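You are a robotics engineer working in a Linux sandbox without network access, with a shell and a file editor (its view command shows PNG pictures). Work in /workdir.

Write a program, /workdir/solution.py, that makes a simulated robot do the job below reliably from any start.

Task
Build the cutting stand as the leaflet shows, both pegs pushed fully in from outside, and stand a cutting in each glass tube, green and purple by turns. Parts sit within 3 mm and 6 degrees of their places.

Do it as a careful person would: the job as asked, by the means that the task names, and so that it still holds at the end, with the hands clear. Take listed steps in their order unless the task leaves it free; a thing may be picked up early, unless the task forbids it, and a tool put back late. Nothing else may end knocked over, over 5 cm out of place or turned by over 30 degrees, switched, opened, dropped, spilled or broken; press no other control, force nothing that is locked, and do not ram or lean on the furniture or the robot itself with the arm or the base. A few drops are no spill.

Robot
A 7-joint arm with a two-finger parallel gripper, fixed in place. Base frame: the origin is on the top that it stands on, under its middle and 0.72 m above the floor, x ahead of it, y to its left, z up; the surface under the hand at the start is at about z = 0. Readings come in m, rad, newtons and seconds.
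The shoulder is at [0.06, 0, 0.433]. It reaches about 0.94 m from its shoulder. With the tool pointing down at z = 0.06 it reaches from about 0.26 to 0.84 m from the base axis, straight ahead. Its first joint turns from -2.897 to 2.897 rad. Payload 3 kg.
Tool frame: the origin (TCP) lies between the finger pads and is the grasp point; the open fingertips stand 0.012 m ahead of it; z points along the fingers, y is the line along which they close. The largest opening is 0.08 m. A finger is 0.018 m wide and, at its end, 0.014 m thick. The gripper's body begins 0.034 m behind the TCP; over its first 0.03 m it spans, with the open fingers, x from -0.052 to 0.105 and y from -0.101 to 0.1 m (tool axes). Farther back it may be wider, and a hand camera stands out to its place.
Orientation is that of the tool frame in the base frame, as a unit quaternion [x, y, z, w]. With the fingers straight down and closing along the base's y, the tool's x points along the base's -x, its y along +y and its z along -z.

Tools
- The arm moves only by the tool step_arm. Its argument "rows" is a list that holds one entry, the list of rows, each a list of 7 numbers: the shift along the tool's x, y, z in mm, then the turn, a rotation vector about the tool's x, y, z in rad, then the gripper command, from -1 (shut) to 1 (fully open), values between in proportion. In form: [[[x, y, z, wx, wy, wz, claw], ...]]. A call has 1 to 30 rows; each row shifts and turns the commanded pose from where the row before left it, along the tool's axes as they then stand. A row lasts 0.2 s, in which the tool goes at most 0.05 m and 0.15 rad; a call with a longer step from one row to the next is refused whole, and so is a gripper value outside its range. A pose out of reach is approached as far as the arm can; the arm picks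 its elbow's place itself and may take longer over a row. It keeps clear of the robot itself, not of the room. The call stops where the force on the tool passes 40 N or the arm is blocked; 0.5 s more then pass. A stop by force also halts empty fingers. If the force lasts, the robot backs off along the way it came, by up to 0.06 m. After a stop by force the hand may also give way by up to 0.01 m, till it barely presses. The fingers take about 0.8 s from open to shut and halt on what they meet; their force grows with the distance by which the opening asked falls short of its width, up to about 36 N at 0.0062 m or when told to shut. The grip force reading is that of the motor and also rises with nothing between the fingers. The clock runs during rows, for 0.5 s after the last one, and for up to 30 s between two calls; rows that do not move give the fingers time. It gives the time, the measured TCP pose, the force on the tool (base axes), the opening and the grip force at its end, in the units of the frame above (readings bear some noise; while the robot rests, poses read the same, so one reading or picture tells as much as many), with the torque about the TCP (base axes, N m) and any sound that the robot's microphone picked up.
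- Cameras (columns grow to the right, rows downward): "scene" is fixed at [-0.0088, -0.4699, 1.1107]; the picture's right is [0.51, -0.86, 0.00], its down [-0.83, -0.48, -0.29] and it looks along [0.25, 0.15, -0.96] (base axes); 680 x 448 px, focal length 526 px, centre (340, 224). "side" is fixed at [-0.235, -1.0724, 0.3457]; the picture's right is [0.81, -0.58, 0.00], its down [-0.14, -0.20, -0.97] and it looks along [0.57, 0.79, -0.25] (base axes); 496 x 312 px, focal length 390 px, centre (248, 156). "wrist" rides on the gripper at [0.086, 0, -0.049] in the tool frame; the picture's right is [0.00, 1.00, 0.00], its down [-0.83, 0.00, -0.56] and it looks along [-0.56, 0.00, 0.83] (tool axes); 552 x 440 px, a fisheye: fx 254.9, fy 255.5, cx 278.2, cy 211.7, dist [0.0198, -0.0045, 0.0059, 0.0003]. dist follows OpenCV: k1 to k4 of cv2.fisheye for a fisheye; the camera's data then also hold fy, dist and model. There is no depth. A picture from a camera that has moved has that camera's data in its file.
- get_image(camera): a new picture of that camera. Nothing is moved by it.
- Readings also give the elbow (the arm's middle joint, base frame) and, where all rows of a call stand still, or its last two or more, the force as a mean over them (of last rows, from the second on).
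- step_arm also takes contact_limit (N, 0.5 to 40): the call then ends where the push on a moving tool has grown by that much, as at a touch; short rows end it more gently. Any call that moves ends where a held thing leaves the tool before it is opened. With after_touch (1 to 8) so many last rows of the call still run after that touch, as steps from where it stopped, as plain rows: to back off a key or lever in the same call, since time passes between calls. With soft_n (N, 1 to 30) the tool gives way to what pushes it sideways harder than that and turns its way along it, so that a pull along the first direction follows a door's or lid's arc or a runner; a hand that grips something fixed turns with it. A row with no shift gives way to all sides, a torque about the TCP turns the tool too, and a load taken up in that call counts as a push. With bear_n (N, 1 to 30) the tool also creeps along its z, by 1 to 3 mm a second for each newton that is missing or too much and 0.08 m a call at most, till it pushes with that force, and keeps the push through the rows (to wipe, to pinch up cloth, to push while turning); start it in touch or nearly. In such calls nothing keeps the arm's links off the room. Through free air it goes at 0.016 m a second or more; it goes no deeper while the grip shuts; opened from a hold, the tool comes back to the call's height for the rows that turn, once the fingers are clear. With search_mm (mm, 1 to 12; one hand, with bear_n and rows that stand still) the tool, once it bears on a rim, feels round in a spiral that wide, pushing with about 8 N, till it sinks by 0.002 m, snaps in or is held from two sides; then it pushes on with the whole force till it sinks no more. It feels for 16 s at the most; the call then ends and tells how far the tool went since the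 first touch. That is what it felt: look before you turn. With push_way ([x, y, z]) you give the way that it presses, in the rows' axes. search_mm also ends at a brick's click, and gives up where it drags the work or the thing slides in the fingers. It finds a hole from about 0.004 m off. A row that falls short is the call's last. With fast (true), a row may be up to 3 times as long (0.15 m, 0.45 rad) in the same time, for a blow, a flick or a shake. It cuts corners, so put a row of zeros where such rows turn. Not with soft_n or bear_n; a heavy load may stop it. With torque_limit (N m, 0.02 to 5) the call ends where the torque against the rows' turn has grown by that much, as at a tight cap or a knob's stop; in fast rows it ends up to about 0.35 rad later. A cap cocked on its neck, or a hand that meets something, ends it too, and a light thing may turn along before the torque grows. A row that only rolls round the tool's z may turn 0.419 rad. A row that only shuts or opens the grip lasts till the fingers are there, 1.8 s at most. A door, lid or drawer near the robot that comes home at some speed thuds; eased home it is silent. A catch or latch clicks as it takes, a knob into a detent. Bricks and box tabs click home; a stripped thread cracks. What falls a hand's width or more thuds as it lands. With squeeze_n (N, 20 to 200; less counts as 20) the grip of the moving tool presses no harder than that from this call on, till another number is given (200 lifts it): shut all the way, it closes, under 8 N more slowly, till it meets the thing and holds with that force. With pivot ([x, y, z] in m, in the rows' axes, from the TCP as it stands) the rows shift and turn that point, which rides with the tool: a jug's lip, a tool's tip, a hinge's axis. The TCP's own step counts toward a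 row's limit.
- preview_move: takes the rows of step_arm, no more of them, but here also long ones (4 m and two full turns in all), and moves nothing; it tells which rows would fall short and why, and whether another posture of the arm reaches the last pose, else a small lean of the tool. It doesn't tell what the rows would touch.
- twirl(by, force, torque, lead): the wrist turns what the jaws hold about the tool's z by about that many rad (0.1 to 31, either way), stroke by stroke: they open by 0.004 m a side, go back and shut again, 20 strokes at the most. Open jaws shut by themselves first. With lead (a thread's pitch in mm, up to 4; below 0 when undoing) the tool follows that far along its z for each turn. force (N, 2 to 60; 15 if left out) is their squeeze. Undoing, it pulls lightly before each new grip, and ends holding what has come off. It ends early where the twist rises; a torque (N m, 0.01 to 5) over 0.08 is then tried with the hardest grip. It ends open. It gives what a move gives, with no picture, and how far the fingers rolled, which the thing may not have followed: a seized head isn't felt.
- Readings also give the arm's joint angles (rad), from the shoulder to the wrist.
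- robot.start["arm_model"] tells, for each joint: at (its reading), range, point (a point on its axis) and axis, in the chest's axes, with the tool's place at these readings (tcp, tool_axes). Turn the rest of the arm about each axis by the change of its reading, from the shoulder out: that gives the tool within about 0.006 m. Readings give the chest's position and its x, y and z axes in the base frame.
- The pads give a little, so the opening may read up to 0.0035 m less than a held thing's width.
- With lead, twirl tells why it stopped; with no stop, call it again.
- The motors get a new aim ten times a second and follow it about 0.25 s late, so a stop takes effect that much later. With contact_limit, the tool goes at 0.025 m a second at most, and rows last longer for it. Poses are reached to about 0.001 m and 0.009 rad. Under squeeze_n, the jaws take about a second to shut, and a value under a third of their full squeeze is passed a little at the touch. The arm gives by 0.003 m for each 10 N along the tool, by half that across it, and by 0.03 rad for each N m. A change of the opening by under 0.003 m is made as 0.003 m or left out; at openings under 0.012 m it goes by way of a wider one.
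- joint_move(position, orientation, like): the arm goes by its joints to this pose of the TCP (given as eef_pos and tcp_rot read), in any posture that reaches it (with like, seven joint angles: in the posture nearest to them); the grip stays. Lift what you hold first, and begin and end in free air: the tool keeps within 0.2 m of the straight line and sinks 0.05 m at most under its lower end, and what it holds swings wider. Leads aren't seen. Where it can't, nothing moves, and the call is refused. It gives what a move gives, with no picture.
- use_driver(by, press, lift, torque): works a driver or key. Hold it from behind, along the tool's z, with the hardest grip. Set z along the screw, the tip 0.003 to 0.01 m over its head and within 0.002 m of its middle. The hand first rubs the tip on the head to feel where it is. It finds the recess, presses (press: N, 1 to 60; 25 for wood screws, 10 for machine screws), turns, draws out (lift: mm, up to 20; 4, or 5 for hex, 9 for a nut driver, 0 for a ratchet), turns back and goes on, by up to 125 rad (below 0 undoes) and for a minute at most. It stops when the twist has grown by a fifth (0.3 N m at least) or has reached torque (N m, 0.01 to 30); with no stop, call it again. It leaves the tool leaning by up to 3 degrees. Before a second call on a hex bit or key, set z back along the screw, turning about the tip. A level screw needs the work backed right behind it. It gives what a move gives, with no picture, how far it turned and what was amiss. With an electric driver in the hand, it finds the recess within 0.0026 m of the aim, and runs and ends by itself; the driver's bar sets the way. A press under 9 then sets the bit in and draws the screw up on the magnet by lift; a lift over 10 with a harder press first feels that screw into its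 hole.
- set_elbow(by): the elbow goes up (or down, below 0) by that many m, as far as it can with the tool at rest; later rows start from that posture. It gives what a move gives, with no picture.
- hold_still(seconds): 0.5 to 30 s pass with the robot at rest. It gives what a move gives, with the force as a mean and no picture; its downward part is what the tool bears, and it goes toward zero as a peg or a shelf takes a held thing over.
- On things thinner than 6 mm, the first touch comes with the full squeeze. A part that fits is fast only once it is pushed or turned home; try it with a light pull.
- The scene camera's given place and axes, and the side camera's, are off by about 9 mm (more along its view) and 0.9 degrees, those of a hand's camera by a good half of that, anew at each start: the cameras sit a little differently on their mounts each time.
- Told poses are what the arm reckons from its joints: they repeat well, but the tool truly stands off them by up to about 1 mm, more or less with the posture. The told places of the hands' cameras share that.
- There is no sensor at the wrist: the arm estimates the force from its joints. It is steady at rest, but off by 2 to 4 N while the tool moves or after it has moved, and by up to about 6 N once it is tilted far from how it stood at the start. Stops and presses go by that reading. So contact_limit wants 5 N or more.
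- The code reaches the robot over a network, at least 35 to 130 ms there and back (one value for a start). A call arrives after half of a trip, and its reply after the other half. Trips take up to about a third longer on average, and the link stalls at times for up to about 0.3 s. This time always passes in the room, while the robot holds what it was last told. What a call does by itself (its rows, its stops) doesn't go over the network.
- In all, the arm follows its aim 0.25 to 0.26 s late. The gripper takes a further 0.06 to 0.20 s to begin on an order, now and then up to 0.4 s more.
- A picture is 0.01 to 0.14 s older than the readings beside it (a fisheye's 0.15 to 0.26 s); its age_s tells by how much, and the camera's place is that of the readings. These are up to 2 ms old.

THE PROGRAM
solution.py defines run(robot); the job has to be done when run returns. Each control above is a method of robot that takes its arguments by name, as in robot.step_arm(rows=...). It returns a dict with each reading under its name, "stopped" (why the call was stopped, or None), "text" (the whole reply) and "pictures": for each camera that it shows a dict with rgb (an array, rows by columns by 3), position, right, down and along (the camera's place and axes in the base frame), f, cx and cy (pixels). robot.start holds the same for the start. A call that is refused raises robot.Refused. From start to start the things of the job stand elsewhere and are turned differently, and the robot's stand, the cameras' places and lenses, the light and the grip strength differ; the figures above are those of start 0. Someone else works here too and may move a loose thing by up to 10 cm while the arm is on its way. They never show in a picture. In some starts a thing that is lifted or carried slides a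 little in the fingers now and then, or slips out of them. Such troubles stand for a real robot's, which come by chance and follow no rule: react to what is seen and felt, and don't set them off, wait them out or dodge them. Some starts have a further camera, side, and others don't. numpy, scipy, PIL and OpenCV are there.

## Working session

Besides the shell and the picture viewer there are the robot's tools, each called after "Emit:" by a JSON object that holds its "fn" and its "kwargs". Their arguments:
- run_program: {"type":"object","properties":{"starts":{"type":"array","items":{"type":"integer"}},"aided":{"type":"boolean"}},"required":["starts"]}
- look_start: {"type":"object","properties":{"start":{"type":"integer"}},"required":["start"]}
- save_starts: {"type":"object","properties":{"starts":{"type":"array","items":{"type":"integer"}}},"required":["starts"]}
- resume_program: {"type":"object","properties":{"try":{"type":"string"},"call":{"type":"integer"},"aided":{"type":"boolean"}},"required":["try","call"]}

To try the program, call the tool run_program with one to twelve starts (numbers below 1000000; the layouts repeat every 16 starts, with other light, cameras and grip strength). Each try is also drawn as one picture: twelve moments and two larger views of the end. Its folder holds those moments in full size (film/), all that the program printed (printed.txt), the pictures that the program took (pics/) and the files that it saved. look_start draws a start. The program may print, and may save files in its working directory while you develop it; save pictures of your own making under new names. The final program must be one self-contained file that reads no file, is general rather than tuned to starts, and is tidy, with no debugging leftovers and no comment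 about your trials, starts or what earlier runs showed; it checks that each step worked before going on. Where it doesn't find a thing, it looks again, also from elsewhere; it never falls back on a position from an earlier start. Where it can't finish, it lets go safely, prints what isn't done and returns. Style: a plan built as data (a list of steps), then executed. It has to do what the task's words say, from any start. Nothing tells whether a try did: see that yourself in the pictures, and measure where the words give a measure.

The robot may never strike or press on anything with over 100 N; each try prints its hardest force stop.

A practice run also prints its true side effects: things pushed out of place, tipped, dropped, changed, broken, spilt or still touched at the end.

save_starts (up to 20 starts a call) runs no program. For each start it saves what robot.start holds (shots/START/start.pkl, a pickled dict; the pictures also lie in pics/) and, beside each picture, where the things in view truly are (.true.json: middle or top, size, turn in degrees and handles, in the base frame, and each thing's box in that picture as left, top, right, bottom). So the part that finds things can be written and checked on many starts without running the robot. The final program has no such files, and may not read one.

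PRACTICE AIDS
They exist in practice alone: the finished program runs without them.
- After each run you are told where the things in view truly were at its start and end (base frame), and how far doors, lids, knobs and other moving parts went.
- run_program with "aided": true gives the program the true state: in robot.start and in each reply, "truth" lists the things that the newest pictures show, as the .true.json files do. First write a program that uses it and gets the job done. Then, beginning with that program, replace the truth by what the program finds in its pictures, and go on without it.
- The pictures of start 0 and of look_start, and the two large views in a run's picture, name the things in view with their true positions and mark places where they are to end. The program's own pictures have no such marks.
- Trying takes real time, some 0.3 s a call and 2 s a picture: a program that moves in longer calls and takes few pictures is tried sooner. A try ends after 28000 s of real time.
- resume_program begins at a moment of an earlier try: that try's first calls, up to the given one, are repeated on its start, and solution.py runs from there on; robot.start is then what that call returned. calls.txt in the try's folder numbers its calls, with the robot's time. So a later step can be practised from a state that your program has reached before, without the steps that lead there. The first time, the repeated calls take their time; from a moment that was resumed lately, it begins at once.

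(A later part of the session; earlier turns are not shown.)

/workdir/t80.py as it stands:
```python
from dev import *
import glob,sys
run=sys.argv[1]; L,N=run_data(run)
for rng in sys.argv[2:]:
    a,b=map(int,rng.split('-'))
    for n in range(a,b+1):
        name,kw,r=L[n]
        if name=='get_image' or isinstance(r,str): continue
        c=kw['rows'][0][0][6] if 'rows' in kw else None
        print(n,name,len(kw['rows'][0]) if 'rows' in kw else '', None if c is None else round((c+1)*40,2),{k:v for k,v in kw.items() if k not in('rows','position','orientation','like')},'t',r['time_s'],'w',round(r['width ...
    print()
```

Emit:
{"fn": "run_program", "kwargs": {"starts": [30012,30021,30024,30025,30026,30027,30028,30029,30030,30031,30032,30033]}}

```text
start 30012: the program ran to its end; ended at 1228 s after 702 calls; force stops 0; side effects: none; picture: runs/070_start30012/film.png
truly, at the start (base frame, m): cutting stand base middle [0.328, 0.378, 0.011], turned 76.0 degrees; stand end middle [0.218, 0.131, 0.067], turned 85.0 degrees; cross peg middle [0.414, 0.115, 0.015], turned -65.0 degrees; stand end middle [0.297, 0.125, 0.067], turned 85.0 degrees; cross peg middle [0.369, 0.118, 0.015], turned -65.0 degrees; lower rail middle [0.295, 0.035, 0.02], turned 175.0 degrees; top rail middle [0.288, -0.052, 0.02], turned 175.0 degrees; glass tube middle [0.335, 0.59, 0.066], turned 90.0 degrees; mint cutting middle [0.13, 0.462, 0.009], turned 138.0 degrees; glass tube middle [0.335, 0.64, 0.066], turned 90.0 degrees; inch plant cutting middle [0.143, 0.684, 0.027], turned 169.0 degrees; glass tube middle [0.335, 0.69, 0.066], turned 90.0 degrees; mint cutting middle [0.132, 0.669, 0.013], turned 129.0 degrees; glass tube middle [0.335,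 0.74, 0.066], turned 90.0 degrees; inch plant cutting middle [0.178, 0.84, 0.013], turned -50.0 degrees; glass tube middle [0.335, 0.79, 0.066], turned 90.0 degrees
truly, at the end (base frame, m): cutting stand base middle [0.346, 0.369, 0.011], turned 71.0 degrees; stand end middle [0.306, 0.258, 0.063], turned 71.0 degrees; cross peg middle [0.306, 0.256, 0.106], turned -104.0 degrees; stand end middle [0.385, 0.48, 0.063], turned -110.0 degrees; cross peg middle [0.386, 0.482, 0.106], turned 75.0 degrees; lower rail middle [0.346, 0.369, 0.051], turned -110.0 degrees; top rail middle [0.346, 0.369, 0.093], turned -110.0 degrees; glass tube middle [0.359, 0.406, 0.075], turned 4.0 degrees; mint cutting middle [0.317, 0.297, 0.102], turned 79.0 degrees; glass tube middle [0.346, 0.368, 0.075], turned 131.0 degrees; inch plant cutting middle [0.334, 0.329, 0.102], turned 81.0 degrees; glass tube middle [0.372, 0.444, 0.075], turned -155.0 degrees; mint cutting middle [0.368, 0.443, 0.102], turned -171.0 degrees; glass tube middle [0.332, 0.331, 0.075], turned -1.0 degrees; inch plant cutting middle [0.358, 0.411, 0.102], turned -151.0 degrees; glass tube middle [0.319, 0.293, 0.075], turned -109.0 degrees
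2 messages; last: green cutting in tube 1: the green cutting doesn't go all the way down | The stand is built, with a cutting in each tube. real 1635

start 30021: the program ran to its end; ended at 1028 s after 578 calls; force stops 0; side effects: none; picture: runs/070_start30021/film.png
truly, at the start (base frame, m): cutting stand base middle [0.41, -0.316, 0.011], turned -1.0 degrees; stand end middle [0.187, -0.194, 0.067], turned 1.0 degrees; cross peg middle [0.189, -0.391, 0.015], turned -150.0 degrees; stand end middle [0.188, -0.274, 0.067], turned 1.0 degrees; cross peg middle [0.188, -0.346, 0.015], turned -150.0 degrees; lower rail middle [0.098, -0.28, 0.02], turned 91.0 degrees; top rail middle [0.011, -0.282, 0.02], turned 91.0 degrees; glass tube middle [0.64, -0.335, 0.066], turned 0.0 degrees; mint cutting middle [0.59, -0.231, 0.014], turned 22.0 degrees; glass tube middle [0.69, -0.335, 0.066], turned 0.0 degrees; inch plant cutting middle [0.79, -0.218, 0.086], turned 0.0 degrees; glass tube middle [0.74, -0.335, 0.066], turned 0.0 degrees; mint cutting middle [0.639, -0.135, 0.014], turned -106.0 degrees; glass tube middle [0.79, -0.335, 0.066], turned 0.0 degrees; inch plant cutting middle [0.839, -0.218, 0.086], turned 0.0 degrees; glass tube middle [0.84, -0.335, 0.066], turned 0.0 degrees
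truly, at the end (base frame, m): cutting stand base middle [0.38, -0.315, 0.011], turned -1.0 degrees; stand end middle [0.262, -0.312, 0.063], turned -1.0 degrees; cross peg middle [0.259, -0.312, 0.106], turned -177.0 degrees; stand end middle [0.498, -0.317, 0.063], turned -1.0 degrees; cross peg middle [0.501, -0.317, 0.106], turned 172.0 degrees; lower rail middle [0.38, -0.314, 0.051], turned 179.0 degrees; top rail middle [0.38, -0.314, 0.093], turned 179.0 degrees; glass tube middle [0.38, -0.315, 0.075], turned -61.0 degrees; mint cutting middle [0.462, -0.313, 0.102], turned 59.0 degrees; glass tube middle [0.46, -0.316, 0.075], turned 105.0 degrees; inch plant cutting middle [0.423, -0.312, 0.102], turned 35.0 degrees; glass tube middle [0.419, -0.316, 0.075], turned 126.0 degrees; mint cutting middle [0.304, -0.314, 0.102], turned 172.0 degrees; glass tube middle [0.339, -0.314, 0.075], turned -6.0 degrees; inch plant cutting middle [0.342, -0.31, 0.102], turned 40.0 degrees; glass tube middle [0.3, -0.312, 0.075], turned 74.0 degrees
1 messages; last: The stand is built, with a cutting in each tube. real 1418

start 30024: the program ran to its end; ended at 1325 s after 729 calls; force stops 1, the hardest at 42 N; side effects: none; picture: runs/070_start30024/film.png
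truly, at the start (base frame, m): cutting stand base middle [0.22, -0.108, 0.011], turned -103.0 degrees; stand end middle [0.352, 0.122, 0.067], turned -86.0 degrees; cross peg middle [0.156, 0.11, 0.015], turned 123.0 degrees; stand end middle [0.272, 0.117, 0.067], turned -86.0 degrees; cross peg middle [0.201, 0.113, 0.015], turned 123.0 degrees; lower rail middle [0.262, 0.206, 0.02], turned 4.0 degrees; top rail middle [0.256, 0.293, 0.02], turned 4.0 degrees; glass tube middle [0.215, -0.34, 0.066], turned -90.0 degrees; mint cutting middle [0.315, -0.283, 0.01], turned -68.0 degrees; glass tube middle [0.215, -0.39, 0.066], turned -90.0 degrees; inch plant cutting middle [0.332, -0.489, 0.086], turned -90.0 degrees; glass tube middle [0.215, -0.44, 0.066], turned -90.0 degrees; mint cutting middle [0.448, -0.414, 0.014], turned 142.0 degrees; glass tube middle [0.215, -0.49, 0.066], turned -90.0 degrees; inch plant cutting middle [0.363, -0.581, 0.013], turned 107.0 degrees; glass tube middle [0.215, -0.54, 0.066], turned -90.0 degrees
truly, at the end (base frame, m): cutting stand base middle [0.312, -0.092, 0.011], turned -98.0 degrees; stand end middle [0.296, -0.208, 0.063], turned -97.0 degrees; cross peg middle [0.296, -0.21, 0.106], turned -168.0 degrees; stand end middle [0.327, 0.026, 0.063], turned -97.0 degrees; cross peg middle [0.328, 0.028, 0.106], turned 82.0 degrees; lower rail middle [0.312, -0.091, 0.051], turned 83.0 degrees; top rail middle [0.312, -0.091, 0.093], turned 82.0 degrees; glass tube middle [0.323, -0.012, 0.075], turned -173.0 degrees; mint cutting middle [0.321, -0.015, 0.102], turned -145.0 degrees; glass tube middle [0.316, -0.052, 0.075], turned 52.0 degrees; inch plant cutting middle [0.303, -0.129, 0.102], turned 36.0 degrees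; glass tube middle [0.307, -0.131, 0.075], turned -99.0 degrees; mint cutting middle [0.311, -0.095, 0.102], turned -110.0 degrees; glass tube middle [0.312, -0.091, 0.075], turned 128.0 degrees; inch plant cutting middle [0.312, -0.054, 0.102], turned -124.0 degrees; glass tube middle [0.301, -0.17, 0.075], turned 119.0 degrees
1 messages; last: The stand is built, with a cutting in each tube. real 1716

start 30025: the program ran to its end; ended at 1151 s after 630 calls; force stops 0; side effects: none; picture: runs/070_start30025/film.png
truly, at the start (base frame, m): cutting stand base middle [0.339, 0.368, 0.011], turned 106.0 degrees; stand end middle [0.2, 0.138, 0.067], turned 94.0 degrees; cross peg middle [0.396, 0.149, 0.015], turned -57.0 degrees; stand end middle [0.279, 0.143, 0.067], turned 94.0 degrees; cross peg middle [0.351, 0.147, 0.015], turned -57.0 degrees; lower rail middle [0.29, 0.054, 0.02], turned -176.0 degrees; top rail middle [0.296, -0.033, 0.02], turned -176.0 degrees; glass tube middle [0.335, 0.59, 0.066], turned 90.0 degrees; mint cutting middle [0.22, 0.553, 0.011], turned 76.0 degrees; glass tube middle [0.335, 0.64, 0.066], turned 90.0 degrees; inch plant cutting middle [0.221, 0.738, 0.086], turned 91.0 degrees; glass tube middle [0.335, 0.69, 0.066], turned 90.0 degrees; mint cutting middle [0.132, 0.661, 0.013], turned 131.0 degrees; glass tube middle [0.335, 0.74, 0.066], turned 90.0 degrees; inch plant cutting middle [0.267, 0.789, 0.039], turned -163.0 degrees; glass tube middle [0.335, 0.79, 0.066], turned 90.0 degrees
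truly, at the end (base frame, m): cutting stand base middle [0.339, 0.368, 0.011], turned 106.0 degrees; stand end middle [0.372, 0.254, 0.063], turned 107.0 degrees; cross peg middle [0.373, 0.252, 0.106], turned -73.0 degrees; stand end middle [0.306, 0.481, 0.063], turned 107.0 degrees; cross peg middle [0.306, 0.484, 0.106], turned 107.0 degrees; lower rail middle [0.339, 0.368, 0.051], turned -74.0 degrees; top rail middle [0.339, 0.367, 0.093], turned -74.0 degrees; glass tube middle [0.329, 0.406, 0.075], turned -141.0 degrees; mint cutting middle [0.358, 0.293, 0.102], turned 134.0 degrees; glass tube middle [0.34, 0.368, 0.075], turned 46.0 degrees; inch plant cutting middle [0.325, 0.406, 0.102], turned 87.0 degrees; glass tube middle [0.318, 0.445, 0.075], turned -78.0 degrees; mint cutting middle [0.339, 0.372, 0.102], turned 69.0 degrees; glass tube middle [0.35, 0.328, 0.075], turned -60.0 degrees; inch plant cutting middle [0.349, 0.331, 0.102], turned 126.0 degrees; glass tube middle [0.36, 0.29, 0.075], turned 136.0 degrees
1 messages; last: The stand is built, with a cutting in each tube. real 1528

start 30026: the program ran to its end; ended at 1172 s after 668 calls; force stops 0; side effects: none; picture: runs/070_start30026/film.png
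truly, at the start (base frame, m): cutting stand base middle [0.4, -0.342, 0.011], turned 3.0 degrees; stand end middle [0.195, -0.185, 0.067], turned 0.0 degrees; cross peg middle [0.194, -0.382, 0.015], turned -150.0 degrees; stand end middle [0.195, -0.265, 0.067], turned 0.0 degrees; cross peg middle [0.194, -0.337, 0.015], turned -150.0 degrees; lower rail middle [0.105, -0.27, 0.02], turned 90.0 degrees; top rail middle [0.018, -0.27, 0.02], turned 90.0 degrees; glass tube middle [0.654, -0.341, 0.066], turned 2.0 degrees; mint cutting middle [0.609, -0.167, 0.013], turned -121.0 degrees; glass tube middle [0.704, -0.339, 0.066], turned 2.0 degrees; inch plant cutting middle [0.79, -0.117, 0.01], turned -73.0 degrees; glass tube middle [0.754, -0.337, 0.066], turned 2.0 degrees; mint cutting middle [0.699, -0.222, 0.086], turned 2.0 degrees; glass tube middle [0.804, -0.335, 0.066], turned 2.0 degrees; inch plant cutting middle [0.886, -0.23, 0.013], turned -45.0 degrees; glass tube middle [0.853, -0.333, 0.066], turned 2.0 degrees
truly, at the end (base frame, m): cutting stand base middle [0.396, -0.34, 0.011], turned 3.0 degrees; stand end middle [0.278, -0.346, 0.063], turned 3.0 degrees; cross peg middle [0.275, -0.347, 0.106], turned -177.0 degrees; stand end middle [0.513, -0.334, 0.063], turned -177.0 degrees; cross peg middle [0.515, -0.334, 0.106], turned 151.0 degrees; lower rail middle [0.395, -0.34, 0.051], turned -177.0 degrees; top rail middle [0.396, -0.34, 0.093], turned -177.0 degrees; glass tube middle [0.475, -0.336, 0.075], turned -69.0 degrees; mint cutting middle [0.317, -0.347, 0.102], turned 3.0 degrees; glass tube middle [0.395, -0.34, 0.075], turned -103.0 degrees; inch plant cutting middle [0.432, -0.335, 0.102], turned 63.0 degrees;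 glass tube middle [0.435, -0.338, 0.075], turned 77.0 degrees; mint cutting middle [0.474, -0.333, 0.102], turned 47.0 degrees; glass tube middle [0.355, -0.342, 0.075], turned -176.0 degrees; inch plant cutting middle [0.356, -0.345, 0.102], turned 7.0 degrees; glass tube middle [0.316, -0.345, 0.075], turned 35.0 degrees
2 messages; last: green cutting in tube 5: the green cutting isn't where it was | The stand is built, with a cutting in each tube. real 1566

start 30027: the program ran to its end; ended at 1283 s after 745 calls; force stops 0; side effects: cs cutting1 broken; cs cutting2 broken; cs cutting3 broken; picture: runs/070_start30027/film.png
truly, at the start (base frame, m): cutting stand base middle [0.319, 0.381, 0.011], turned 86.0 degrees; stand end middle [0.198, 0.142, 0.067], turned 85.0 degrees; cross peg middle [0.394, 0.122, 0.015], turned -66.0 degrees; stand end middle [0.278, 0.134, 0.067], turned 85.0 degrees; cross peg middle [0.35, 0.126, 0.015], turned -66.0 degrees; lower rail middle [0.274, 0.044, 0.02], turned 175.0 degrees; top rail middle [0.266, -0.043, 0.02], turned 175.0 degrees; glass tube middle [0.336, 0.591, 0.066], turned 92.0 degrees; mint cutting middle [0.219, 0.587, 0.086], turned 92.0 degrees; glass tube middle [0.334, 0.641, 0.066], turned 92.0 degrees; inch plant cutting middle [0.214, 0.736, 0.086], turned 92.0 degrees; glass tube middle [0.332, 0.691, 0.066], turned 92.0 degrees; mint cutting middle [0.217, 0.637, 0.086], turned 92.0 degrees; glass tube middle [0.331, 0.741, 0.066], turned 92.0 degrees; inch plant cutting middle [0.291, 0.772, 0.012], turned 177.0 degrees; glass tube middle [0.329, 0.791, 0.066], turned 92.0 degrees
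truly, at the end (base frame, m): cutting stand base middle [0.317, 0.344, 0.011], turned 104.0 degrees; stand end middle [0.345, 0.229, 0.063], turned 104.0 degrees; cross peg middle [0.345, 0.227, 0.106], turned -77.0 degrees; stand end middle [0.289, 0.459, 0.063], turned 104.0 degrees; cross peg middle [0.289, 0.462, 0.106], turned -78.0 degrees; lower rail middle [0.317, 0.344, 0.051], turned -76.0 degrees; top rail middle [0.317, 0.344, 0.093], turned -76.0 degrees; glass tube middle [0.308, 0.382, 0.075], turned -16.0 degrees; mint cutting middle [0.295, 0.422, 0.102], turned -111.0 degrees; glass tube middle [0.298, 0.421, 0.075], turned 104.0 degrees; inch plant cutting middle [0.306, 0.379, 0.102], turned -175.0 degrees; glass tube middle [0.317, 0.343, 0.075], turned -106.0 degrees; mint cutting middle [0.319, 0.338, 0.102], turned -133.0 degrees; glass tube middle [0.326, 0.305, 0.075], turned -91.0 degrees; inch plant cutting middle [0.323, 0.306, 0.102], turned -129.0 degrees; glass tube middle [0.336, 0.266, 0.075], turned -62.0 degrees
1 messages; last: The stand is built, with a cutting in each tube. real 1672

start 30028: the program ran to its end; ended at 582 s after 347 calls; force stops 0; side effects: none; picture: runs/070_start30028/film.png
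truly, at the start (base frame, m): cutting stand base middle [0.328, 0.378, 0.011], turned 76.0 degrees; stand end middle [0.218, 0.131, 0.067], turned 85.0 degrees; cross peg middle [0.414, 0.115, 0.015], turned -65.0 degrees; stand end middle [0.297, 0.125, 0.067], turned 85.0 degrees; cross peg middle [0.369, 0.118, 0.015], turned -65.0 degrees; lower rail middle [0.295, 0.035, 0.02], turned 175.0 degrees; top rail middle [0.288, -0.052, 0.02], turned 175.0 degrees; glass tube middle [0.335, 0.59, 0.066], turned 90.0 degrees; mint cutting middle [0.13, 0.462, 0.009], turned 138.0 degrees; glass tube middle [0.335, 0.64, 0.066], turned 90.0 degrees; inch plant cutting middle [0.143, 0.684, 0.027], turned 169.0 degrees; glass tube middle [0.335, 0.69, 0.066], turned 90.0 degrees; mint cutting middle [0.132, 0.669, 0.013], turned 129.0 degrees; glass tube middle [0.335, 0.74, 0.066], turned 90.0 degrees; inch plant cutting middle [0.178, 0.84, 0.013], turned -50.0 degrees; glass tube middle [0.335, 0.79, 0.066], turned 90.0 degrees
truly, at the end (base frame, m): cutting stand base middle [0.341, 0.407, 0.011], turned 85.0 degrees; stand end middle [0.334, 0.291, 0.081], turned 85.0 degrees; cross peg middle [0.331, 0.292, 0.123], turned -27.0 degrees; stand end middle [0.351, 0.526, 0.064], turned 85.0 degrees; cross peg middle [0.324, 0.196, 0.007], turned -94.0 degrees; lower rail middle [0.343, 0.408, 0.061], turned -94.0 degrees; top rail middle [0.342, 0.41, 0.106], turned -95.0 degrees; glass tube middle [0.335, 0.59, 0.066], turned 90.0 degrees; mint cutting middle [0.13, 0.462, 0.009], turned 138.0 degrees; glass tube middle [0.335, 0.64, 0.066], turned 90.0 degrees; inch plant cutting middle [0.143, 0.684, 0.027], turned 169.0 degrees; glass tube middle [0.335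, 0.69, 0.066], turned 90.0 degrees; mint cutting middle [0.132, 0.669, 0.013], turned 129.0 degrees; glass tube middle [0.335, 0.74, 0.066], turned 90.0 degrees; inch plant cutting middle [0.178, 0.84, 0.013], turned -50.0 degrees; glass tube middle [0.335, 0.79, 0.066], turned 90.0 degrees
11 messages; last: peg fully in its end: no way to take the peg | Not done: peg fully in its end; peg fully in its end; tube 1 in the stand; tube 2 in the s real 885

start 30029: the program ran to its end; ended at 1417 s after 765 calls; force stops 0; side effects: none; picture: runs/070_start30029/film.png
truly, at the start (base frame, m): cutting stand base middle [0.341, 0.35, 0.011], turned 90.0 degrees; stand end middle [0.194, 0.112, 0.067], turned 93.0 degrees; cross peg middle [0.391, 0.121, 0.015], turned -58.0 degrees; stand end middle [0.274, 0.116, 0.067], turned 93.0 degrees; cross peg middle [0.346, 0.118, 0.015], turned -58.0 degrees; lower rail middle [0.283, 0.026, 0.02], turned -177.0 degrees; top rail middle [0.287, -0.061, 0.02], turned -177.0 degrees; glass tube middle [0.335, 0.59, 0.066], turned 90.0 degrees; mint cutting middle [0.242, 0.573, 0.013], turned -23.0 degrees; glass tube middle [0.335, 0.64, 0.066], turned 90.0 degrees; inch plant cutting middle [0.127, 0.76, 0.012], turned -166.0 degrees; glass tube middle [0.335, 0.69, 0.066], turned 90.0 degrees; mint cutting middle [0.131, 0.606, 0.014], turned -19.0 degrees; glass tube middle [0.335, 0.74, 0.066], turned 90.0 degrees; inch plant cutting middle [0.23, 0.819, 0.013], turned 39.0 degrees; glass tube middle [0.335, 0.79, 0.066], turned 90.0 degrees
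truly, at the end (base frame, m): cutting stand base middle [0.341, 0.347, 0.011], turned 89.0 degrees; stand end middle [0.34, 0.229, 0.063], turned 90.0 degrees; cross peg middle [0.34, 0.226, 0.106], turned -90.0 degrees; stand end middle [0.342, 0.465, 0.063], turned 89.0 degrees; cross peg middle [0.342, 0.467, 0.106], turned 88.0 degrees; lower rail middle [0.341, 0.347, 0.051], turned -90.0 degrees; top rail middle [0.341, 0.347, 0.093], turned 89.0 degrees; glass tube middle [0.342, 0.386, 0.075], turned -31.0 degrees; mint cutting middle [0.347, 0.431, 0.102], turned -85.0 degrees; glass tube middle [0.343, 0.426, 0.075], turned -16.0 degrees; inch plant cutting middle [0.34, 0.388, 0.102], turned -176.0 degrees; glass tube middle [0.341, 0.346, 0.075], turned -16.0 degrees; mint cutting middle [0.339, 0.265, 0.102], turned -8.0 degrees; glass tube middle [0.341, 0.307, 0.075], turned -67.0 degrees; inch plant cutting middle [0.345, 0.305, 0.102], turned -101.0 degrees; glass tube middle [0.341, 0.266, 0.075], turned -90.0 degrees
3 messages; last: purple cutting in tube 4: the purple cutting is hard to get at | The stand is built, with a cutting in each tube. real 1864

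start 30030: the program ran to its end; ended at 1392 s after 791 calls; force stops 0; side effects: none; picture: runs/070_start30030/film.png
truly, at the start (base frame, m): cutting stand base middle [0.337, 0.39, 0.011], turned 65.0 degrees; stand end middle [0.227, 0.131, 0.067], turned 85.0 degrees; cross peg middle [0.423, 0.112, 0.015], turned -66.0 degrees; stand end middle [0.306, 0.124, 0.067], turned 85.0 degrees; cross peg middle [0.378, 0.116, 0.015], turned -66.0 degrees; lower rail middle [0.303, 0.034, 0.02], turned 175.0 degrees; top rail middle [0.295, -0.053, 0.02], turned 175.0 degrees; glass tube middle [0.335, 0.59, 0.066], turned 90.0 degrees; mint cutting middle [0.213, 0.55, 0.013], turned 81.0 degrees; glass tube middle [0.335, 0.64, 0.066], turned 90.0 degrees; inch plant cutting middle [0.218, 0.739, 0.086], turned 90.0 degrees; glass tube middle [0.335, 0.69, 0.066], turned 90.0 degrees; mint cutting middle [0.218, 0.64, 0.086], turned 90.0 degrees; glass tube middle [0.335, 0.74, 0.066], turned 90.0 degrees; inch plant cutting middle [0.05, 0.758, 0.008], turned -125.0 degrees; glass tube middle [0.335, 0.79, 0.066], turned 90.0 degrees
truly, at the end (base frame, m): cutting stand base middle [0.334, 0.383, 0.011], turned 65.0 degrees; stand end middle [0.284, 0.275, 0.063], turned 65.0 degrees; cross peg middle [0.283, 0.273, 0.106], turned -116.0 degrees; stand end middle [0.384, 0.489, 0.063], turned 65.0 degrees; cross peg middle [0.384, 0.491, 0.106], turned -131.0 degrees; lower rail middle [0.334, 0.382, 0.051], turned -115.0 degrees; top rail middle [0.334, 0.382, 0.093], turned -115.0 degrees; glass tube middle [0.368, 0.455, 0.075], turned -160.0 degrees; mint cutting middle [0.297, 0.307, 0.102], turned -162.0 degrees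; glass tube middle [0.351, 0.418, 0.075], turned 35.0 degrees; inch plant cutting middle [0.347, 0.42, 0.102], turned 127.0 degrees; glass tube middle [0.334, 0.381, 0.075], turned -9.0 degrees; mint cutting middle [0.365, 0.457, 0.102], turned 130.0 degrees; glass tube middle [0.316, 0.345, 0.075], turned -55.0 degrees; inch plant cutting middle [0.312, 0.344, 0.102], turned -163.0 degrees; glass tube middle [0.3, 0.309, 0.075], turned -85.0 degrees
4 messages; last: purple cutting in tube 4: the green cutting slipped out of the fingers | The stand is built, with a cutting in each tube. real 1770

start 30031: the program ran to its end; ended at 1364 s after 741 calls; force stops 0; side effects: none; picture: runs/070_start30031/film.png
truly, at the start (base frame, m): cutting stand base middle [0.213, -0.324, 0.011], turned -74.0 degrees; stand end middle [0.353, -0.068, 0.067], turned -91.0 degrees; cross peg middle [0.156, -0.064, 0.015], turned 119.0 degrees; stand end middle [0.273, -0.067, 0.067], turned -91.0 degrees; cross peg middle [0.201, -0.065, 0.015], turned 119.0 degrees; lower rail middle [0.269, 0.023, 0.02], turned -1.0 degrees; top rail middle [0.269, 0.11, 0.02], turned -1.0 degrees; glass tube middle [0.215, -0.54, 0.066], turned -90.0 degrees; mint cutting middle [0.37, -0.472, 0.013], turned 176.0 degrees; glass tube middle [0.215, -0.59, 0.066], turned -90.0 degrees; inch plant cutting middle [0.332, -0.689, 0.086], turned -90.0 degrees; glass tube middle [0.215, -0.64, 0.066], turned -90.0 degrees; mint cutting middle [0.462, -0.597, 0.014], turned 11.0 degrees; glass tube middle [0.215, -0.69, 0.066], turned -90.0 degrees; inch plant cutting middle [0.394, -0.772, 0.012], turned -85.0 degrees; glass tube middle [0.215, -0.74, 0.066],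 turned -90.0 degrees
truly, at the end (base frame, m): cutting stand base middle [0.232, -0.288, 0.011], turned -110.0 degrees; stand end middle [0.193, -0.4, 0.063], turned 70.0 degrees; cross peg middle [0.192, -0.402, 0.106], turned -110.0 degrees; stand end middle [0.272, -0.177, 0.063], turned -110.0 degrees; cross peg middle [0.273, -0.175, 0.106], turned 69.0 degrees; lower rail middle [0.232, -0.289, 0.051], turned -110.0 degrees; top rail middle [0.232, -0.288, 0.093], turned -110.0 degrees; glass tube middle [0.205, -0.363, 0.075], turned 145.0 degrees; mint cutting middle [0.258, -0.217, 0.102], turned -132.0 degrees; glass tube middle [0.233, -0.289, 0.075], turned -69.0 degrees; inch plant cutting middle [0.216, -0.328, 0.102], turned -131.0 degrees; glass tube middle [0.219, -0.326, 0.075], turned 40.0 degrees; mint cutting middle [0.201, -0.363, 0.102], turned -125.0 degrees; glass tube middle [0.26, -0.212, 0.075], turned -126.0 degrees; inch plant cutting middle [0.243, -0.25, 0.102], turned -164.0 degrees; glass tube middle [0.246, -0.25, 0.075], turned 85.0 degrees
2 messages; last: top rail on the ends: the top rail slipped out of the fingers | The stand is built, with a cutting in each tube. real 1703

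start 30032: the program ran to its end; ended at 1093 s after 616 calls; force stops 0; side effects: none; picture: runs/070_start30032/film.png
truly, at the start (base frame, m): cutting stand base middle [0.212, -0.216, 0.011], turned -61.0 degrees; stand end middle [0.382, 0.046, 0.067], turned -90.0 degrees; cross peg middle [0.185, 0.048, 0.015], turned 119.0 degrees; stand end middle [0.302, 0.046, 0.067], turned -90.0 degrees; cross peg middle [0.23, 0.048, 0.015], turned 119.0 degrees; lower rail middle [0.298, 0.136, 0.02], turned 0.0 degrees; top rail middle [0.298, 0.223, 0.02], turned 0.0 degrees; glass tube middle [0.215, -0.44, 0.066], turned -90.0 degrees; mint cutting middle [0.332, -0.44, 0.086], turned -90.0 degrees; glass tube middle [0.215, -0.49, 0.066], turned -90.0 degrees; inch plant cutting middle [0.436, -0.568, 0.013], turned -71.0 degrees; glass tube middle [0.215, -0.54, 0.066], turned -90.0 degrees; mint cutting middle [0.332, -0.49, 0.086], turned -90.0 degrees; glass tube middle [0.215, -0.59, 0.066], turned -90.0 degrees; inch plant cutting middle [0.24, -0.696, 0.008], turned 79.0 degrees; glass tube middle [0.215, -0.64, 0.066], turned -90.0 degrees
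truly, at the end (base frame, m): cutting stand base middle [0.289, -0.205, 0.011], turned -90.0 degrees; stand end middle [0.288, -0.322, 0.063], turned -90.0 degrees; cross peg middle [0.288, -0.325, 0.106], turned 88.0 degrees; stand end middle [0.29, -0.086, 0.063], turned -90.0 degrees; cross peg middle [0.29, -0.084, 0.106], turned 90.0 degrees; lower rail middle [0.289, -0.204, 0.051], turned -90.0 degrees; top rail middle [0.289, -0.204, 0.093], turned -90.0 degrees; glass tube middle [0.289, -0.205, 0.075], turned 72.0 degrees; mint cutting middle [0.285, -0.123, 0.102], turned 29.0 degrees; glass tube middle [0.289, -0.123, 0.075], turned -16.0 degrees; inch plant cutting middle [0.287, -0.167, 0.102], turned 69.0 degrees; glass tube middle [0.288, -0.284, 0.075], turned -90.0 degrees; mint cutting middle [0.289, -0.208, 0.102], turned 51.0 degrees; glass tube middle [0.288, -0.244, 0.075], turned -106.0 degrees; inch plant cutting middle [0.286, -0.243, 0.102], turned -111.0 degrees; glass tube middle [0.289, -0.165, 0.075], turned -82.0 degrees
1 messages; last: The stand is built, with a cutting in each tube. real 1462

start 30033: the program ran to its end; ended at 1092 s after 637 calls; force stops 0; side effects: none; picture: runs/070_start30033/film.png
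truly, at the start (base frame, m): cutting stand base middle [0.556, 0.071, 0.011], turned 50.0 degrees; stand end middle [0.293, -0.028, 0.067], turned 32.0 degrees; cross peg middle [0.396, -0.196, 0.015], turned -119.0 degrees; stand end middle [0.335, -0.096, 0.067], turned 32.0 degrees; cross peg middle [0.372, -0.158, 0.015], turned -119.0 degrees; lower rail middle [0.261, -0.148, 0.02], turned 122.0 degrees; top rail middle [0.187, -0.194, 0.02], turned 122.0 degrees; glass tube middle [0.689, 0.216, 0.066], turned 45.0 degrees; mint cutting middle [0.545, 0.285, 0.009], turned 15.0 degrees; glass tube middle [0.725, 0.251, 0.066], turned 45.0 degrees; inch plant cutting middle [0.652, 0.485, 0.011], turned -51.0 degrees; glass tube middle [0.76, 0.287, 0.066], turned 45.0 degrees; mint cutting middle [0.642, 0.334, 0.086], turned 45.0 degrees; glass tube middle [0.795, 0.322, 0.066], turned 45.0 degrees; inch plant cutting middle [0.697, 0.424, 0.056], turned -171.0 degrees; glass tube middle [0.831, 0.357, 0.066], turned 45.0 degrees
truly, at the end (base frame, m): cutting stand base middle [0.501, 0.04, 0.011], turned 51.0 degrees; stand end middle [0.426, -0.051, 0.063], turned 51.0 degrees; cross peg middle [0.424, -0.053, 0.106], turned -129.0 degrees; stand end middle [0.576, 0.131, 0.063], turned -129.0 degrees; cross peg middle [0.577, 0.133, 0.106], turned -132.0 degrees; lower rail middle [0.501, 0.04, 0.051], turned -129.0 degrees; top rail middle [0.501, 0.039, 0.093], turned -129.0 degrees; glass tube middle [0.5, 0.039, 0.075], turned -24.0 degrees; mint cutting middle [0.499, 0.037, 0.102], turned 45.0 degrees; glass tube middle [0.551, 0.102, 0.075], turned -24.0 degrees; inch plant cutting middle [0.473, 0.006, 0.102], turned 94.0 degrees;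 glass tube middle [0.526, 0.07, 0.075], turned -101.0 degrees; mint cutting middle [0.549, 0.105, 0.102], turned 112.0 degrees; glass tube middle [0.475, 0.01, 0.075], turned 50.0 degrees; inch plant cutting middle [0.529, 0.068, 0.102], turned -85.0 degrees; glass tube middle [0.449, -0.022, 0.075], turned 49.0 degrees
1 messages; last: The stand is built, with a cutting in each tube. real 1515
```

```bash
cd /workdir; cat t79.py t81.py; grep -n -E 'width|=== step (green|purple)' runs/070_start30027/log.txt | tail -32 | cut -c1-160
```

```text
from dev import *
import glob,sys
for run in sorted(glob.glob('runs/%s_*'%sys.argv[1])):
    L,N=run_data(run[5:]); out=[]
    for n,(name,kw,r) in enumerate(L):
        if name=='step_arm' and not isinstance(r,str) and 'squeeze_n' in kw and -0.99<kw['rows'][0][0][6]<-0.85:
            nx=next(L[m][2] for m in range(n+1,n+9) if L[m][0]=='step_arm' and not isinstance(L[m][2],str))
            out.append(f"{n}:{L[n-1][2].get('width')*1e3:.0f}>{r['width']*1e3:.1f}/{r['grasp_force']:.0f}({r['time_s']-L[n-1][2]['time_s']:.1f}){'*'*bool(r['stopped'])}>{nx['width']*1e3:.1f}/{nx['grasp_force']:.0f}")
    print(run[9:],' '.join(out))
from dev import *
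import glob,sys
for run in sorted(glob.glob('runs/%s_*'%sys.argv[1])):
    L,N=run_data(run[5:]); out=[]; last=None
    for n,(name,kw,r) in enumerate(L):
        if name=='get_image' or isinstance(r,str) or name=='start': continue
        if 'rows' in kw: last=(kw['rows'][0][0][6]+1)*40
        if last is not None and 1<last<5 and r['grasp_force']>12: out.append(f"{n}:{r['width']*1e3:.1f}/{r['grasp_force']:.0f}")
    print(run[9:],' '.join(out))
4:[34] width 0.0124 squeeze 44.0 off [-0.59 -0.17 -0.1  -0.12 -0.11 -0.07]
9:[49] width 0.012 squeeze 43.9 off [ 0.37 -0.16 -0.14 -0.03 -0.02 -0.02]
30:[74] width 0.012 squeeze 43.9 off [-0.11  0.01 -0.37  0.04  0.03 -0.09]
56:[101] width 0.0556 squeeze 44.1 off [ 0.18  0.02 -0.21  0.23  0.12  0.  ]
102:[140] width 0.0556 squeeze 44.1 off [ 0.17  0.34 -0.6   0.12  0.11 -0.17]
222:[226] width 0.013 squeeze 44.0 off [ 0.18 -0.29 -0.14  0.12  0.09 -0.01]
265:[275] width 0.013 squeeze 43.6 off [-0.45  0.05 -0.35  0.11  0.07 -0.16]
316:[329] width 0.0246 squeeze 22.1 off [ 0.22 -0.02  0.19  0.08  0.1   0.26]
332:[350] width 0.0252 squeeze 22.7 off [-0.03 -0.43 -0.28 -0.23 -0.12 -0.08]
347:[371] width 0.0238 squeeze 22.3 off [ 0.33  0.01 -0.04 -0.09  0.24  0.22]
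361:[390] width 0.0248 squeeze 22.2 off [ 0.13 -0.06 -0.21  0.    0.    0.12]
379:[413] width 0.0252 squeeze 21.7 off [ 0.26 -0.38  0.21 -0.26  0.09  0.09]
389:[425] === step green cutting in tube 1 t 686.0 cpu 71
394:[442] width 0.0032 squeeze 43.7 off [ 0.08  0.12  0.44  0.07 -0.1  -0.12]
410:[467] === step purple cutting in tube 2 t 769.7 cpu 79
416:[482] width 0.0032 squeeze 6.9 off [-0.31  0.21  0.07 -0.12 -0.02  0.14]
423:[518] width 0.0036 squeeze 7.0 off [ 0.16 -0.07 -0.27 -0.09  0.04 -0.1 ]
438:[539] === step green cutting in tube 3 t 909.5 cpu 94
443:[555] width 0.0028 squeeze 43.9 off [ 0.51 -0.06  0.05 -0.04 -0.09  0.01]
459:[577] === step purple cutting in tube 4 t 980.8 cpu 100
465:[588] width 0.0398 squeeze 43.8 off [ 0.1   0.03  0.    0.16  0.   -0.01]
472:[623] width 0.0032 squeeze 3.5 off [-0.34 -0.07  0.21  0.11  0.19  0.  ]
488:[645] === step green cutting in tube 5 t 1106.0 cpu 111
493:[660] width 0.004 squeeze 8.1 off [ 0.14 -0.36 -0.62 -0.26  0.08 -0.03]
510:[689] width 0.04 squeeze 43.7 off [-0.03 -0.13 -0.5   0.08  0.08 -0.06]
518:[704] === step green cutting in tube 1 t 1215.3 cpu 119
523:[710] === step purple cutting in tube 2 t 1224.2 cpu 121
532:[724] === step green cutting in tube 3 t 1249.1 cpu 124
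537:[731] === step purple cutting in tube 4 t 1259.8 cpu 126
542:[738] === step green cutting in tube 5 t 1271.4 cpu 128
```

```bash
cd /workdir && awk '/step peg fully/{f=1} f' runs/070_start30028/log.txt | grep -v candidate | cut -c1-170 | head -90
```

```text
[167] === step peg fully in its end t 289.3 cpu 52
[167] take peg True (np.float64(2.3), array([-17.28,   0.  ,   8.85, 180.  , -15.  ,   0.  ]))
[172] recognise peg Match(share=0.7964006216098458, count=26) [-0.57 -0.38  0.11  0.    0.    0.78]
[175] width 0.0132 squeeze 28.3 off [-0.05 -0.46  0.18  0.11 -0.01  0.04]
[181]     held 0.72 38 [ 0.24  0.01  0.   -0.06 -0.02  0.17]
[181]     stand 0.9 97 False [343.26 366.98  22.05   0.05   0.01  70.35] lean 0.0
[182]   gate 24.0 tip 0 [0. 0. 0.]
[183]       land [-0.33 -0.74]
[184]     held 0.75 18 [ 0.15 -0.02  0.01 -0.02  0.    0.05]
[184]     stand 0.74 98 False [343.36 366.85  22.16  -0.02   0.05  70.34] lean 0.0
[184]   before [-0.15 -0.05 -0.57]
[186]     held 0.42 18 [ 0.19 -0.02 -0.02 -0.    0.02  0.  ]
[186]     stand 0.71 106 True [342.59 366.2   22.58   0.18   0.02  70.31] lean 4.0
[186]   inside [ 6.49 -0.13 -0.51]
[186]   gate 14.0 tip 0 [0. 0. 0.]
[187]       land [ 0.54 -1.37]
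[188]       land [ 0.4 -1. ]
[189]       land [-0.59 -0.6 ]
[190]     held 0.91 10 [ 0.19  0.   -0.01  0.    0.02  0.01]
[190]     stand 0.79 100 False [343.11 366.85  22.57   0.01   0.06  70.36] lean 0.0
[190]   before [-1.38 -0.26 -0.33]
[192]     held 0.33 27 [ 0.35  0.02 -0.02 -0.   -0.05  0.01]
[192]     stand 0.72 107 True [346.33 376.57  22.82   0.02  -0.01  70.25] lean 4.0
[192]   inside [-1.05 -0.32 -0.57]
[192]   gate 14.0 tip 0 [0. 0. 0.]
[193]       land [-0.16  0.26]
[194]     held 0.94 10 [ 0.18 -0.04  0.01 -0.01  0.02  0.02]
[194]     stand 0.73 103 True [346.41 376.46  22.69   0.01   0.23  70.2 ] lean -1.1
[194]   before [ 1.78 -0.06 -0.24]
[196]     held 0.44 27 [ 0.28  0.09 -0.12 -0.01  0.    0.06]
[196]     stand 0.67 113 True [349.87 385.33  22.86  -0.08   0.32  70.21] lean 2.9
[196]   inside [ 1.86 -0.28 -0.53]
[196]   gate 14.0 tip 0 [ 0.   -0.4   0.36]
[197]       land [0.35 0.41]
[198]     held 0.69 10 [ 0.15 -0.07  0.01  0.01  0.02  0.01]
[198]     stand 0.68 104 True [349.64 385.69  23.46   0.02   0.54  70.21] lean -2.9
[198]   before [ 4.32  0.21 -0.98]
[199]       land [0.18 0.41]
[200]     held 0.78 10 [ 0.15 -0.06  0.01  0.    0.02  0.  ]
[200]     stand 0.7 113 True [349.85 386.07  24.06   0.11   0.57  70.23] lean -3.4
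[200]   before [ 4.71  0.32 -0.5 ]
[202]     held 0.45 27 [ 0.37  0.11 -0.18 -0.02 -0.07  0.07]
[202]     stand 0.74 109 True [352.94 395.64  23.87   0.12   0.45  70.17] lean 1.7
[202]   inside [ 2.72 -0.28  0.26]
[202]   gate 14.0 tip 0 [ 0.    0.07 -0.76]
[203]       land [-0.13  1.57]
[204]       land [-0.87 -0.4 ]
[205]     held 0.68 10 [ 0.05 -0.08 -0.18  0.    0.01  0.  ]
[205]     stand 0.68 104 True [352.9  394.85  23.29  -0.02   0.53  70.15] lean -2.9
[205]   before [ 4.34 -0.2   0.22]
[207]     held 0.41 27 [ 0.36  0.1  -0.19 -0.02 -0.06  0.07]
[207]     stand 0.69 112 True [356.59 404.45  23.31  -0.09   0.41  70.1 ] lean 2.9
[207]   inside [ 1.97 -0.33 -0.2 ]
[207]   gate 14.0 tip 0 [0.   0.57 0.74]
[208]       land [0.33 1.18]
[209]       land [ 0.91 -0.88]
[210]       land [ 0.06 -0.17]
[211]     held 0.6 10 [ 0.04 -0.07 -0.2   0.01  0.01  0.  ]
[211]     stand 0.66 107 True [356.22 404.91  23.93   0.     0.52  70.  ] lean -3.4
[211]   before [ 4.31 -0.41 -0.91]
[212]       land [-0.44  0.72]
[213]     held 0.58 10 [ 0.04 -0.06 -0.2   0.01  0.01  0.  ]
[213]     stand 0.69 105 True [356.29 405.8   24.74   0.06   0.55  69.98] lean -2.9
[213]   before [ 4.19 -0.45 -0.54]
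[215]     held 0.48 27 [ 0.19  0.1   0.06 -0.02  0.04  0.08]
[215]     stand 0.74 108 True [359.09 413.89  24.53   0.06   0.55  69.98] lean 2.3
[215]   inside [ 3.74 -0.18 -0.04]
!! peg fully in its end: the peg doesn't go in
[215] === step peg fully in its end t 355.5 cpu 59
  [218] STOP the held thing left the tool; the commanded pose is now the measured one F=[0.2, -0.3, -0.2]
!! peg fully in its end: the part in the hand was lost on the way
[218] === step peg fully in its end t 366.2 cpu 59
!! peg fully in its end: the peg slipped out of the fingers
[218] === step peg fully in its end t 366.2 cpu 59
[224] search peg True [198.05 120.13  20.99  -0.18  -0.7   -1.25]
[224] take peg True (np.float64(2.3), array([-17.28,   0.  ,   8.85, 180.  , -15.  ,   0.  ]))
[227] recognise peg Match(share=0.8287771696306984, count=27) [-0.41 -0.21  0.16 -0.01  0.02  0.87]
[230] width 0.0132 squeeze 28.4 off [-0.21 -0.06 -0.16  0.04  0.09 -0.04]
[236]     held 0.81 38 [ 0.16  0.14  0.12 -0.11 -0.11  0.33]
[236]     stand 0.17 98 False [359.09 413.89  24.53   0.06   0.55  69.98] lean 0.0
[242] search base True [341.42 386.26  22.     0.     0.    85.42]
!! peg fully in its end: the base has moved
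[242] === step peg fully in its end t 406.7 cpu 64
[246]     held 0.71 38 [ 0.21  0.1   0.14 -0.08 -0.1   0.25]
[246]     stand 0.19 90 False [341.42 386.26  22.     0.     0.    85.42] lean 0.0
  [247] REFUSED joint_move: it found no way there; nothing moved
  [248] REFUSED joint_move: it found no way there; nothing moved
[257] search base True [339.29 387.46  22.     0.     0.    84.95]
  [258] REFUSED joint_move: it found no way there; nothing moved
[263]     held 0.71 38 [ 0.21  0.08  0.2  -0.07 -0.08  0.19]
```

```bash
cd /workdir && ./py t80.py 070_start30027 432-446 | cut -c1-170; echo; ./py t80.py 070_start30027 474-484 | cut -c1-170; echo; ./py t80.py 070_start30027 545-558 | cut -c1-170; echo; ./py t81.py 070; ./py t79.py 070
```

```text
432 step_arm 1 38.8 {} t 698.2 w 39.2 F 0.1 [-2.0, -0.5, -1.8] [331. 556. 123.] 
434 step_arm 3 0.0 {'squeeze_n': 200} t 701.5 w 0.0 F 32.9 [-1.8, 0.1, -1.9] [331. 556. 123.] 
435 joint_move  None {} t 704.8 w 0.0 F 33.3 [-0.6, 1.3, -0.5] [276. 443. 487.] 
436 joint_move  None {} t 711.8 w 0.0 F 32.8 [-0.5, 0.1, 0.3] [180. 534. 181.] 
437 joint_move  None {} t 712.9 w 0.0 F 32.9 [-0.3, 0.6, 1.7] [181. 534. 121.] 
438 step_arm 3 16.0 {} t 714.3 w 16.0 F 0.1 [-0.3, 0.4, 1.5] [181. 534. 121.] 
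440 step_arm 8 16.0 {'contact_limit': 10} t 717.9 w 16.0 F 0.1 [0.0, -0.7, 0.7] [213. 579. 121.] 
441 step_arm 6 16.0 {'contact_limit': 10} t 719.6 w 16.0 F 0.0 [-0.3, 0.1, 0.4] [216. 583. 120.] 
442 step_arm 3 2.7 {'squeeze_n': 200} t 721.6 w 3.2 F 43.7 [-0.5, -0.1, 0.7] [216. 583. 120.] 
443 step_arm 7 2.7 {'contact_limit': 10} t 724.5 w 4.0 F 7.4 [-0.4, 1.2, -0.8] [216. 583. 169.] 
444 step_arm 7 2.7 {'contact_limit': 10} t 727.5 w 4.0 F 6.8 [-0.2, 1.1, -2.2] [216. 583. 219.] 
445 joint_move  None {} t 728.8 w 4.0 F 6.9 [-0.9, 0.5, -0.8] [282. 584. 353.] 


474 step_arm 1 16.0 {} t 784.6 w 16.0 F 0.1 [0.9, -0.4, -1.3] [276. 695. 186.] 
476 step_arm 3 0.0 {'squeeze_n': 200} t 789.5 w 0.0 F 33.6 [0.9, -0.2, -1.2] [276. 695. 186.] 
477 joint_move  None {} t 791.4 w 0.0 F 34.4 [0.2, 1.1, -0.8] [266. 736. 197.] 
478 step_arm 3 10.0 {} t 792.8 w 10.0 F 0.1 [0.3, 1.1, -0.9] [266. 736. 197.] 
480 step_arm 13 10.0 {'contact_limit': 10} t 798.6 w 10.0 F 0.1 [-0.5, 0.1, -2.0] [227. 735. 127.] 
481 step_arm 6 10.0 {'contact_limit': 10} t 800.4 w 10.0 F 0.1 [0.2, 0.4, -1.8] [222. 736. 127.] 
482 step_arm 3 2.7 {'squeeze_n': 200} t 802.3 w 3.2 F 6.9 [-0.3, -1.7, -1.3] [221. 736. 127.] stopped in row 3: the held thing left the tool; the commanded pose is 
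483 step_arm 6 2.7 {'contact_limit': 10} t 805.2 w 3.4 F 7.7 [-0.6, -1.4, -1.2] [221. 736. 175.] 
484 step_arm 7 2.7 {'contact_limit': 10} t 808.1 w 3.2 F 7.3 [0.2, -1.1, -1.5] [222. 736. 225.] 


545 step_arm 1 16.0 {} t 918.6 w 15.6 F 0.1 [0.8, -0.6, -1.8] [248. 554. 177.] 
547 step_arm 3 0.0 {'squeeze_n': 200} t 921.5 w 0.0 F 33.8 [0.5, -0.7, -1.8] [248. 554. 176.] 
548 joint_move  None {} t 924.3 w 0.0 F 34.5 [1.1, 0.0, -1.2] [217. 467. 487.] 
549 joint_move  None {} t 928.1 w 0.0 F 33.9 [0.9, 1.5, -0.5] [173. 588. 180.] 
550 joint_move  None {} t 929.2 w 0.0 F 33.7 [-0.6, 0.3, 0.7] [173. 589. 121.] 
551 step_arm 3 16.0 {} t 930.7 w 16.0 F 0.1 [-0.7, 0.3, 0.7] [173. 589. 121.] 
553 step_arm 8 16.0 {'contact_limit': 10} t 934.3 w 16.0 F 0.1 [-1.0, -0.4, 0.4] [211. 629. 120.] 
554 step_arm 6 16.0 {'contact_limit': 10} t 936.1 w 16.0 F 0.0 [-1.8, -1.5, 0.1] [214. 632. 120.] 
555 step_arm 3 2.7 {'squeeze_n': 200} t 938.0 w 2.8 F 43.9 [-1.7, -1.6, 0.2] [214. 632. 120.] 
556 step_arm 7 2.7 {'contact_limit': 10} t 938.6 w 2.2 F 44.1 [-1.2, -0.9, -0.7] [214. 633. 125.] stopped in row 1: the held thing left the tool; the commanded pose is 
557 step_arm 6 2.7 {'contact_limit': 20} t 941.3 w 1.6 F 44.1 [-0.2, 0.8, -1.0] [214. 633. 169.] 
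558 step_arm 7 2.7 {'contact_limit': 10} t 944.3 w 1.6 F 44.4 [0.2, 0.3, -0.5] [214. 632. 219.] 


start30012 403:3.5/34
start30021 
start30024 
start30025 
start30026 
start30027 442:3.2/44 555:2.8/44 556:2.2/44 557:1.6/44 558:1.6/44 559:1.6/44 560:1.6/44 561:1.6/44 563:1.6/43 564:1.6/44 566:1.6/44 568:1.6/44 625:2.0/44 626:1.4/44 627:1.4/44 628:1.4/44 629:1.4/44 631:1.4/44 632:1.4/44 634:1.4/44 636:1.4/44
start30028 
start30029 
start30030 
start30031 
start30032 
start30033 576:2.9/36
start30012 391:16>4.2/8(1.3)>3.8/7 447:16>4.2/8(1.4)>4.2/8 484:16>4.2/7(1.4)>3.8/7 521:16>4.2/8(1.3)>3.8/6 557:16>3.8/6(1.5)>3.8/6 595:10>4.2/8(1.4)>3.8/6 631:16>4.2/8(1.6)>4.2/7
start30021 365:16>4.6/7(1.4)>4.2/6 400:16>4.6/6(1.3)>4.2/6 442:16>4.2/6(1.4)>3.8/6 478:16>4.6/7(1.3)>4.2/6 515:16>4.2/6(1.4)>4.2/6
start30024 477:16>3.8/6(1.4)>3.5/5 515:16>4.3/8(1.4)>4.1/8 556:16>4.1/8(1.6)>3.8/6 590:16>4.1/7(1.8)>3.8/7 633:16>3.8/7(1.4)>3.5/6 670:16>4.3/8(1.4)>4.1/8
start30025 387:16>4.3/8(1.4)>4.0/8 424:16>4.3/8(1.4)>4.0/8 459:16>4.0/8(1.5)>4.0/7 495:16>4.3/9(1.4)>4.0/8 533:10>4.3/8(1.5)>4.0/7 569:16>4.3/8(1.4)>4.0/8
start30026 383:16>4.5/7(1.4)>4.2/6 419:16>4.0/5(1.4)>4.0/6 457:16>4.5/7(1.4)>4.2/6 525:16>3.5/4(1.4)>4.0/6 581:16>4.2/6(1.4)>4.0/6
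start30027 442:16>3.2/44(2.0)>4.0/7 482:10>3.2/7(1.9)*>3.4/8 518:16>3.6/7(1.4)>3.4/6 555:16>2.8/44(1.9)>2.2/44 623:16>3.2/4(1.9)>3.2/5 660:16>4.0/8(1.4)>3.8/8
start30028 
start30029 395:16>4.0/6(1.5)>3.7/6 428:10>4.3/6(1.4)>4.0/6 465:16>4.3/7(1.4)>4.0/6 502:16>4.3/8(1.8)>4.0/7 542:10>4.0/7(1.4)>3.7/6 578:16>4.3/7(1.6)>4.0/7 651:10>4.3/7(1.4)>4.0/6 688:16>4.0/6(1.4)>3.7/6
start30030 388:16>4.1/8(1.4)>3.8/7 439:10>4.1/8(1.5)>3.8/7 503:16>4.3/8(1.6)>3.8/8 538:10>4.3/8(1.4)>4.1/8 575:16>4.1/8(1.6)>3.8/8 611:16>4.3/8(1.4)>4.1/8 648:10>4.1/8(1.4)>3.8/6 684:16>3.8/7(1.4)>3.8/7 720:16>4.1/8(1.6)>3.8/7
start30031 433:16>4.0/8(1.3)>3.7/7 471:16>4.3/9(1.6)>4.0/9 508:16>4.0/9(1.4)>4.0/8 581:10>4.0/9(1.4)>3.7/8 617:16>4.0/8(1.4)>3.7/6 656:16>4.0/8(1.4)>4.0/8
start30032 397:16>4.3/9(1.4)>4.1/8 433:16>4.0/7(1.3)>3.8/6 471:16>4.3/9(1.4)>4.1/8 515:16>4.1/8(1.7)>4.0/7 556:16>4.1/9(1.4)>4.0/7
start30033 431:16>4.0/7(1.9)>4.0/8 468:16>4.0/7(1.5)>3.6/6 505:16>4.0/7(1.4)>3.6/6 540:16>3.6/5(2.0)>4.0/6 576:16>2.9/36(2.0)>3.2/5
```

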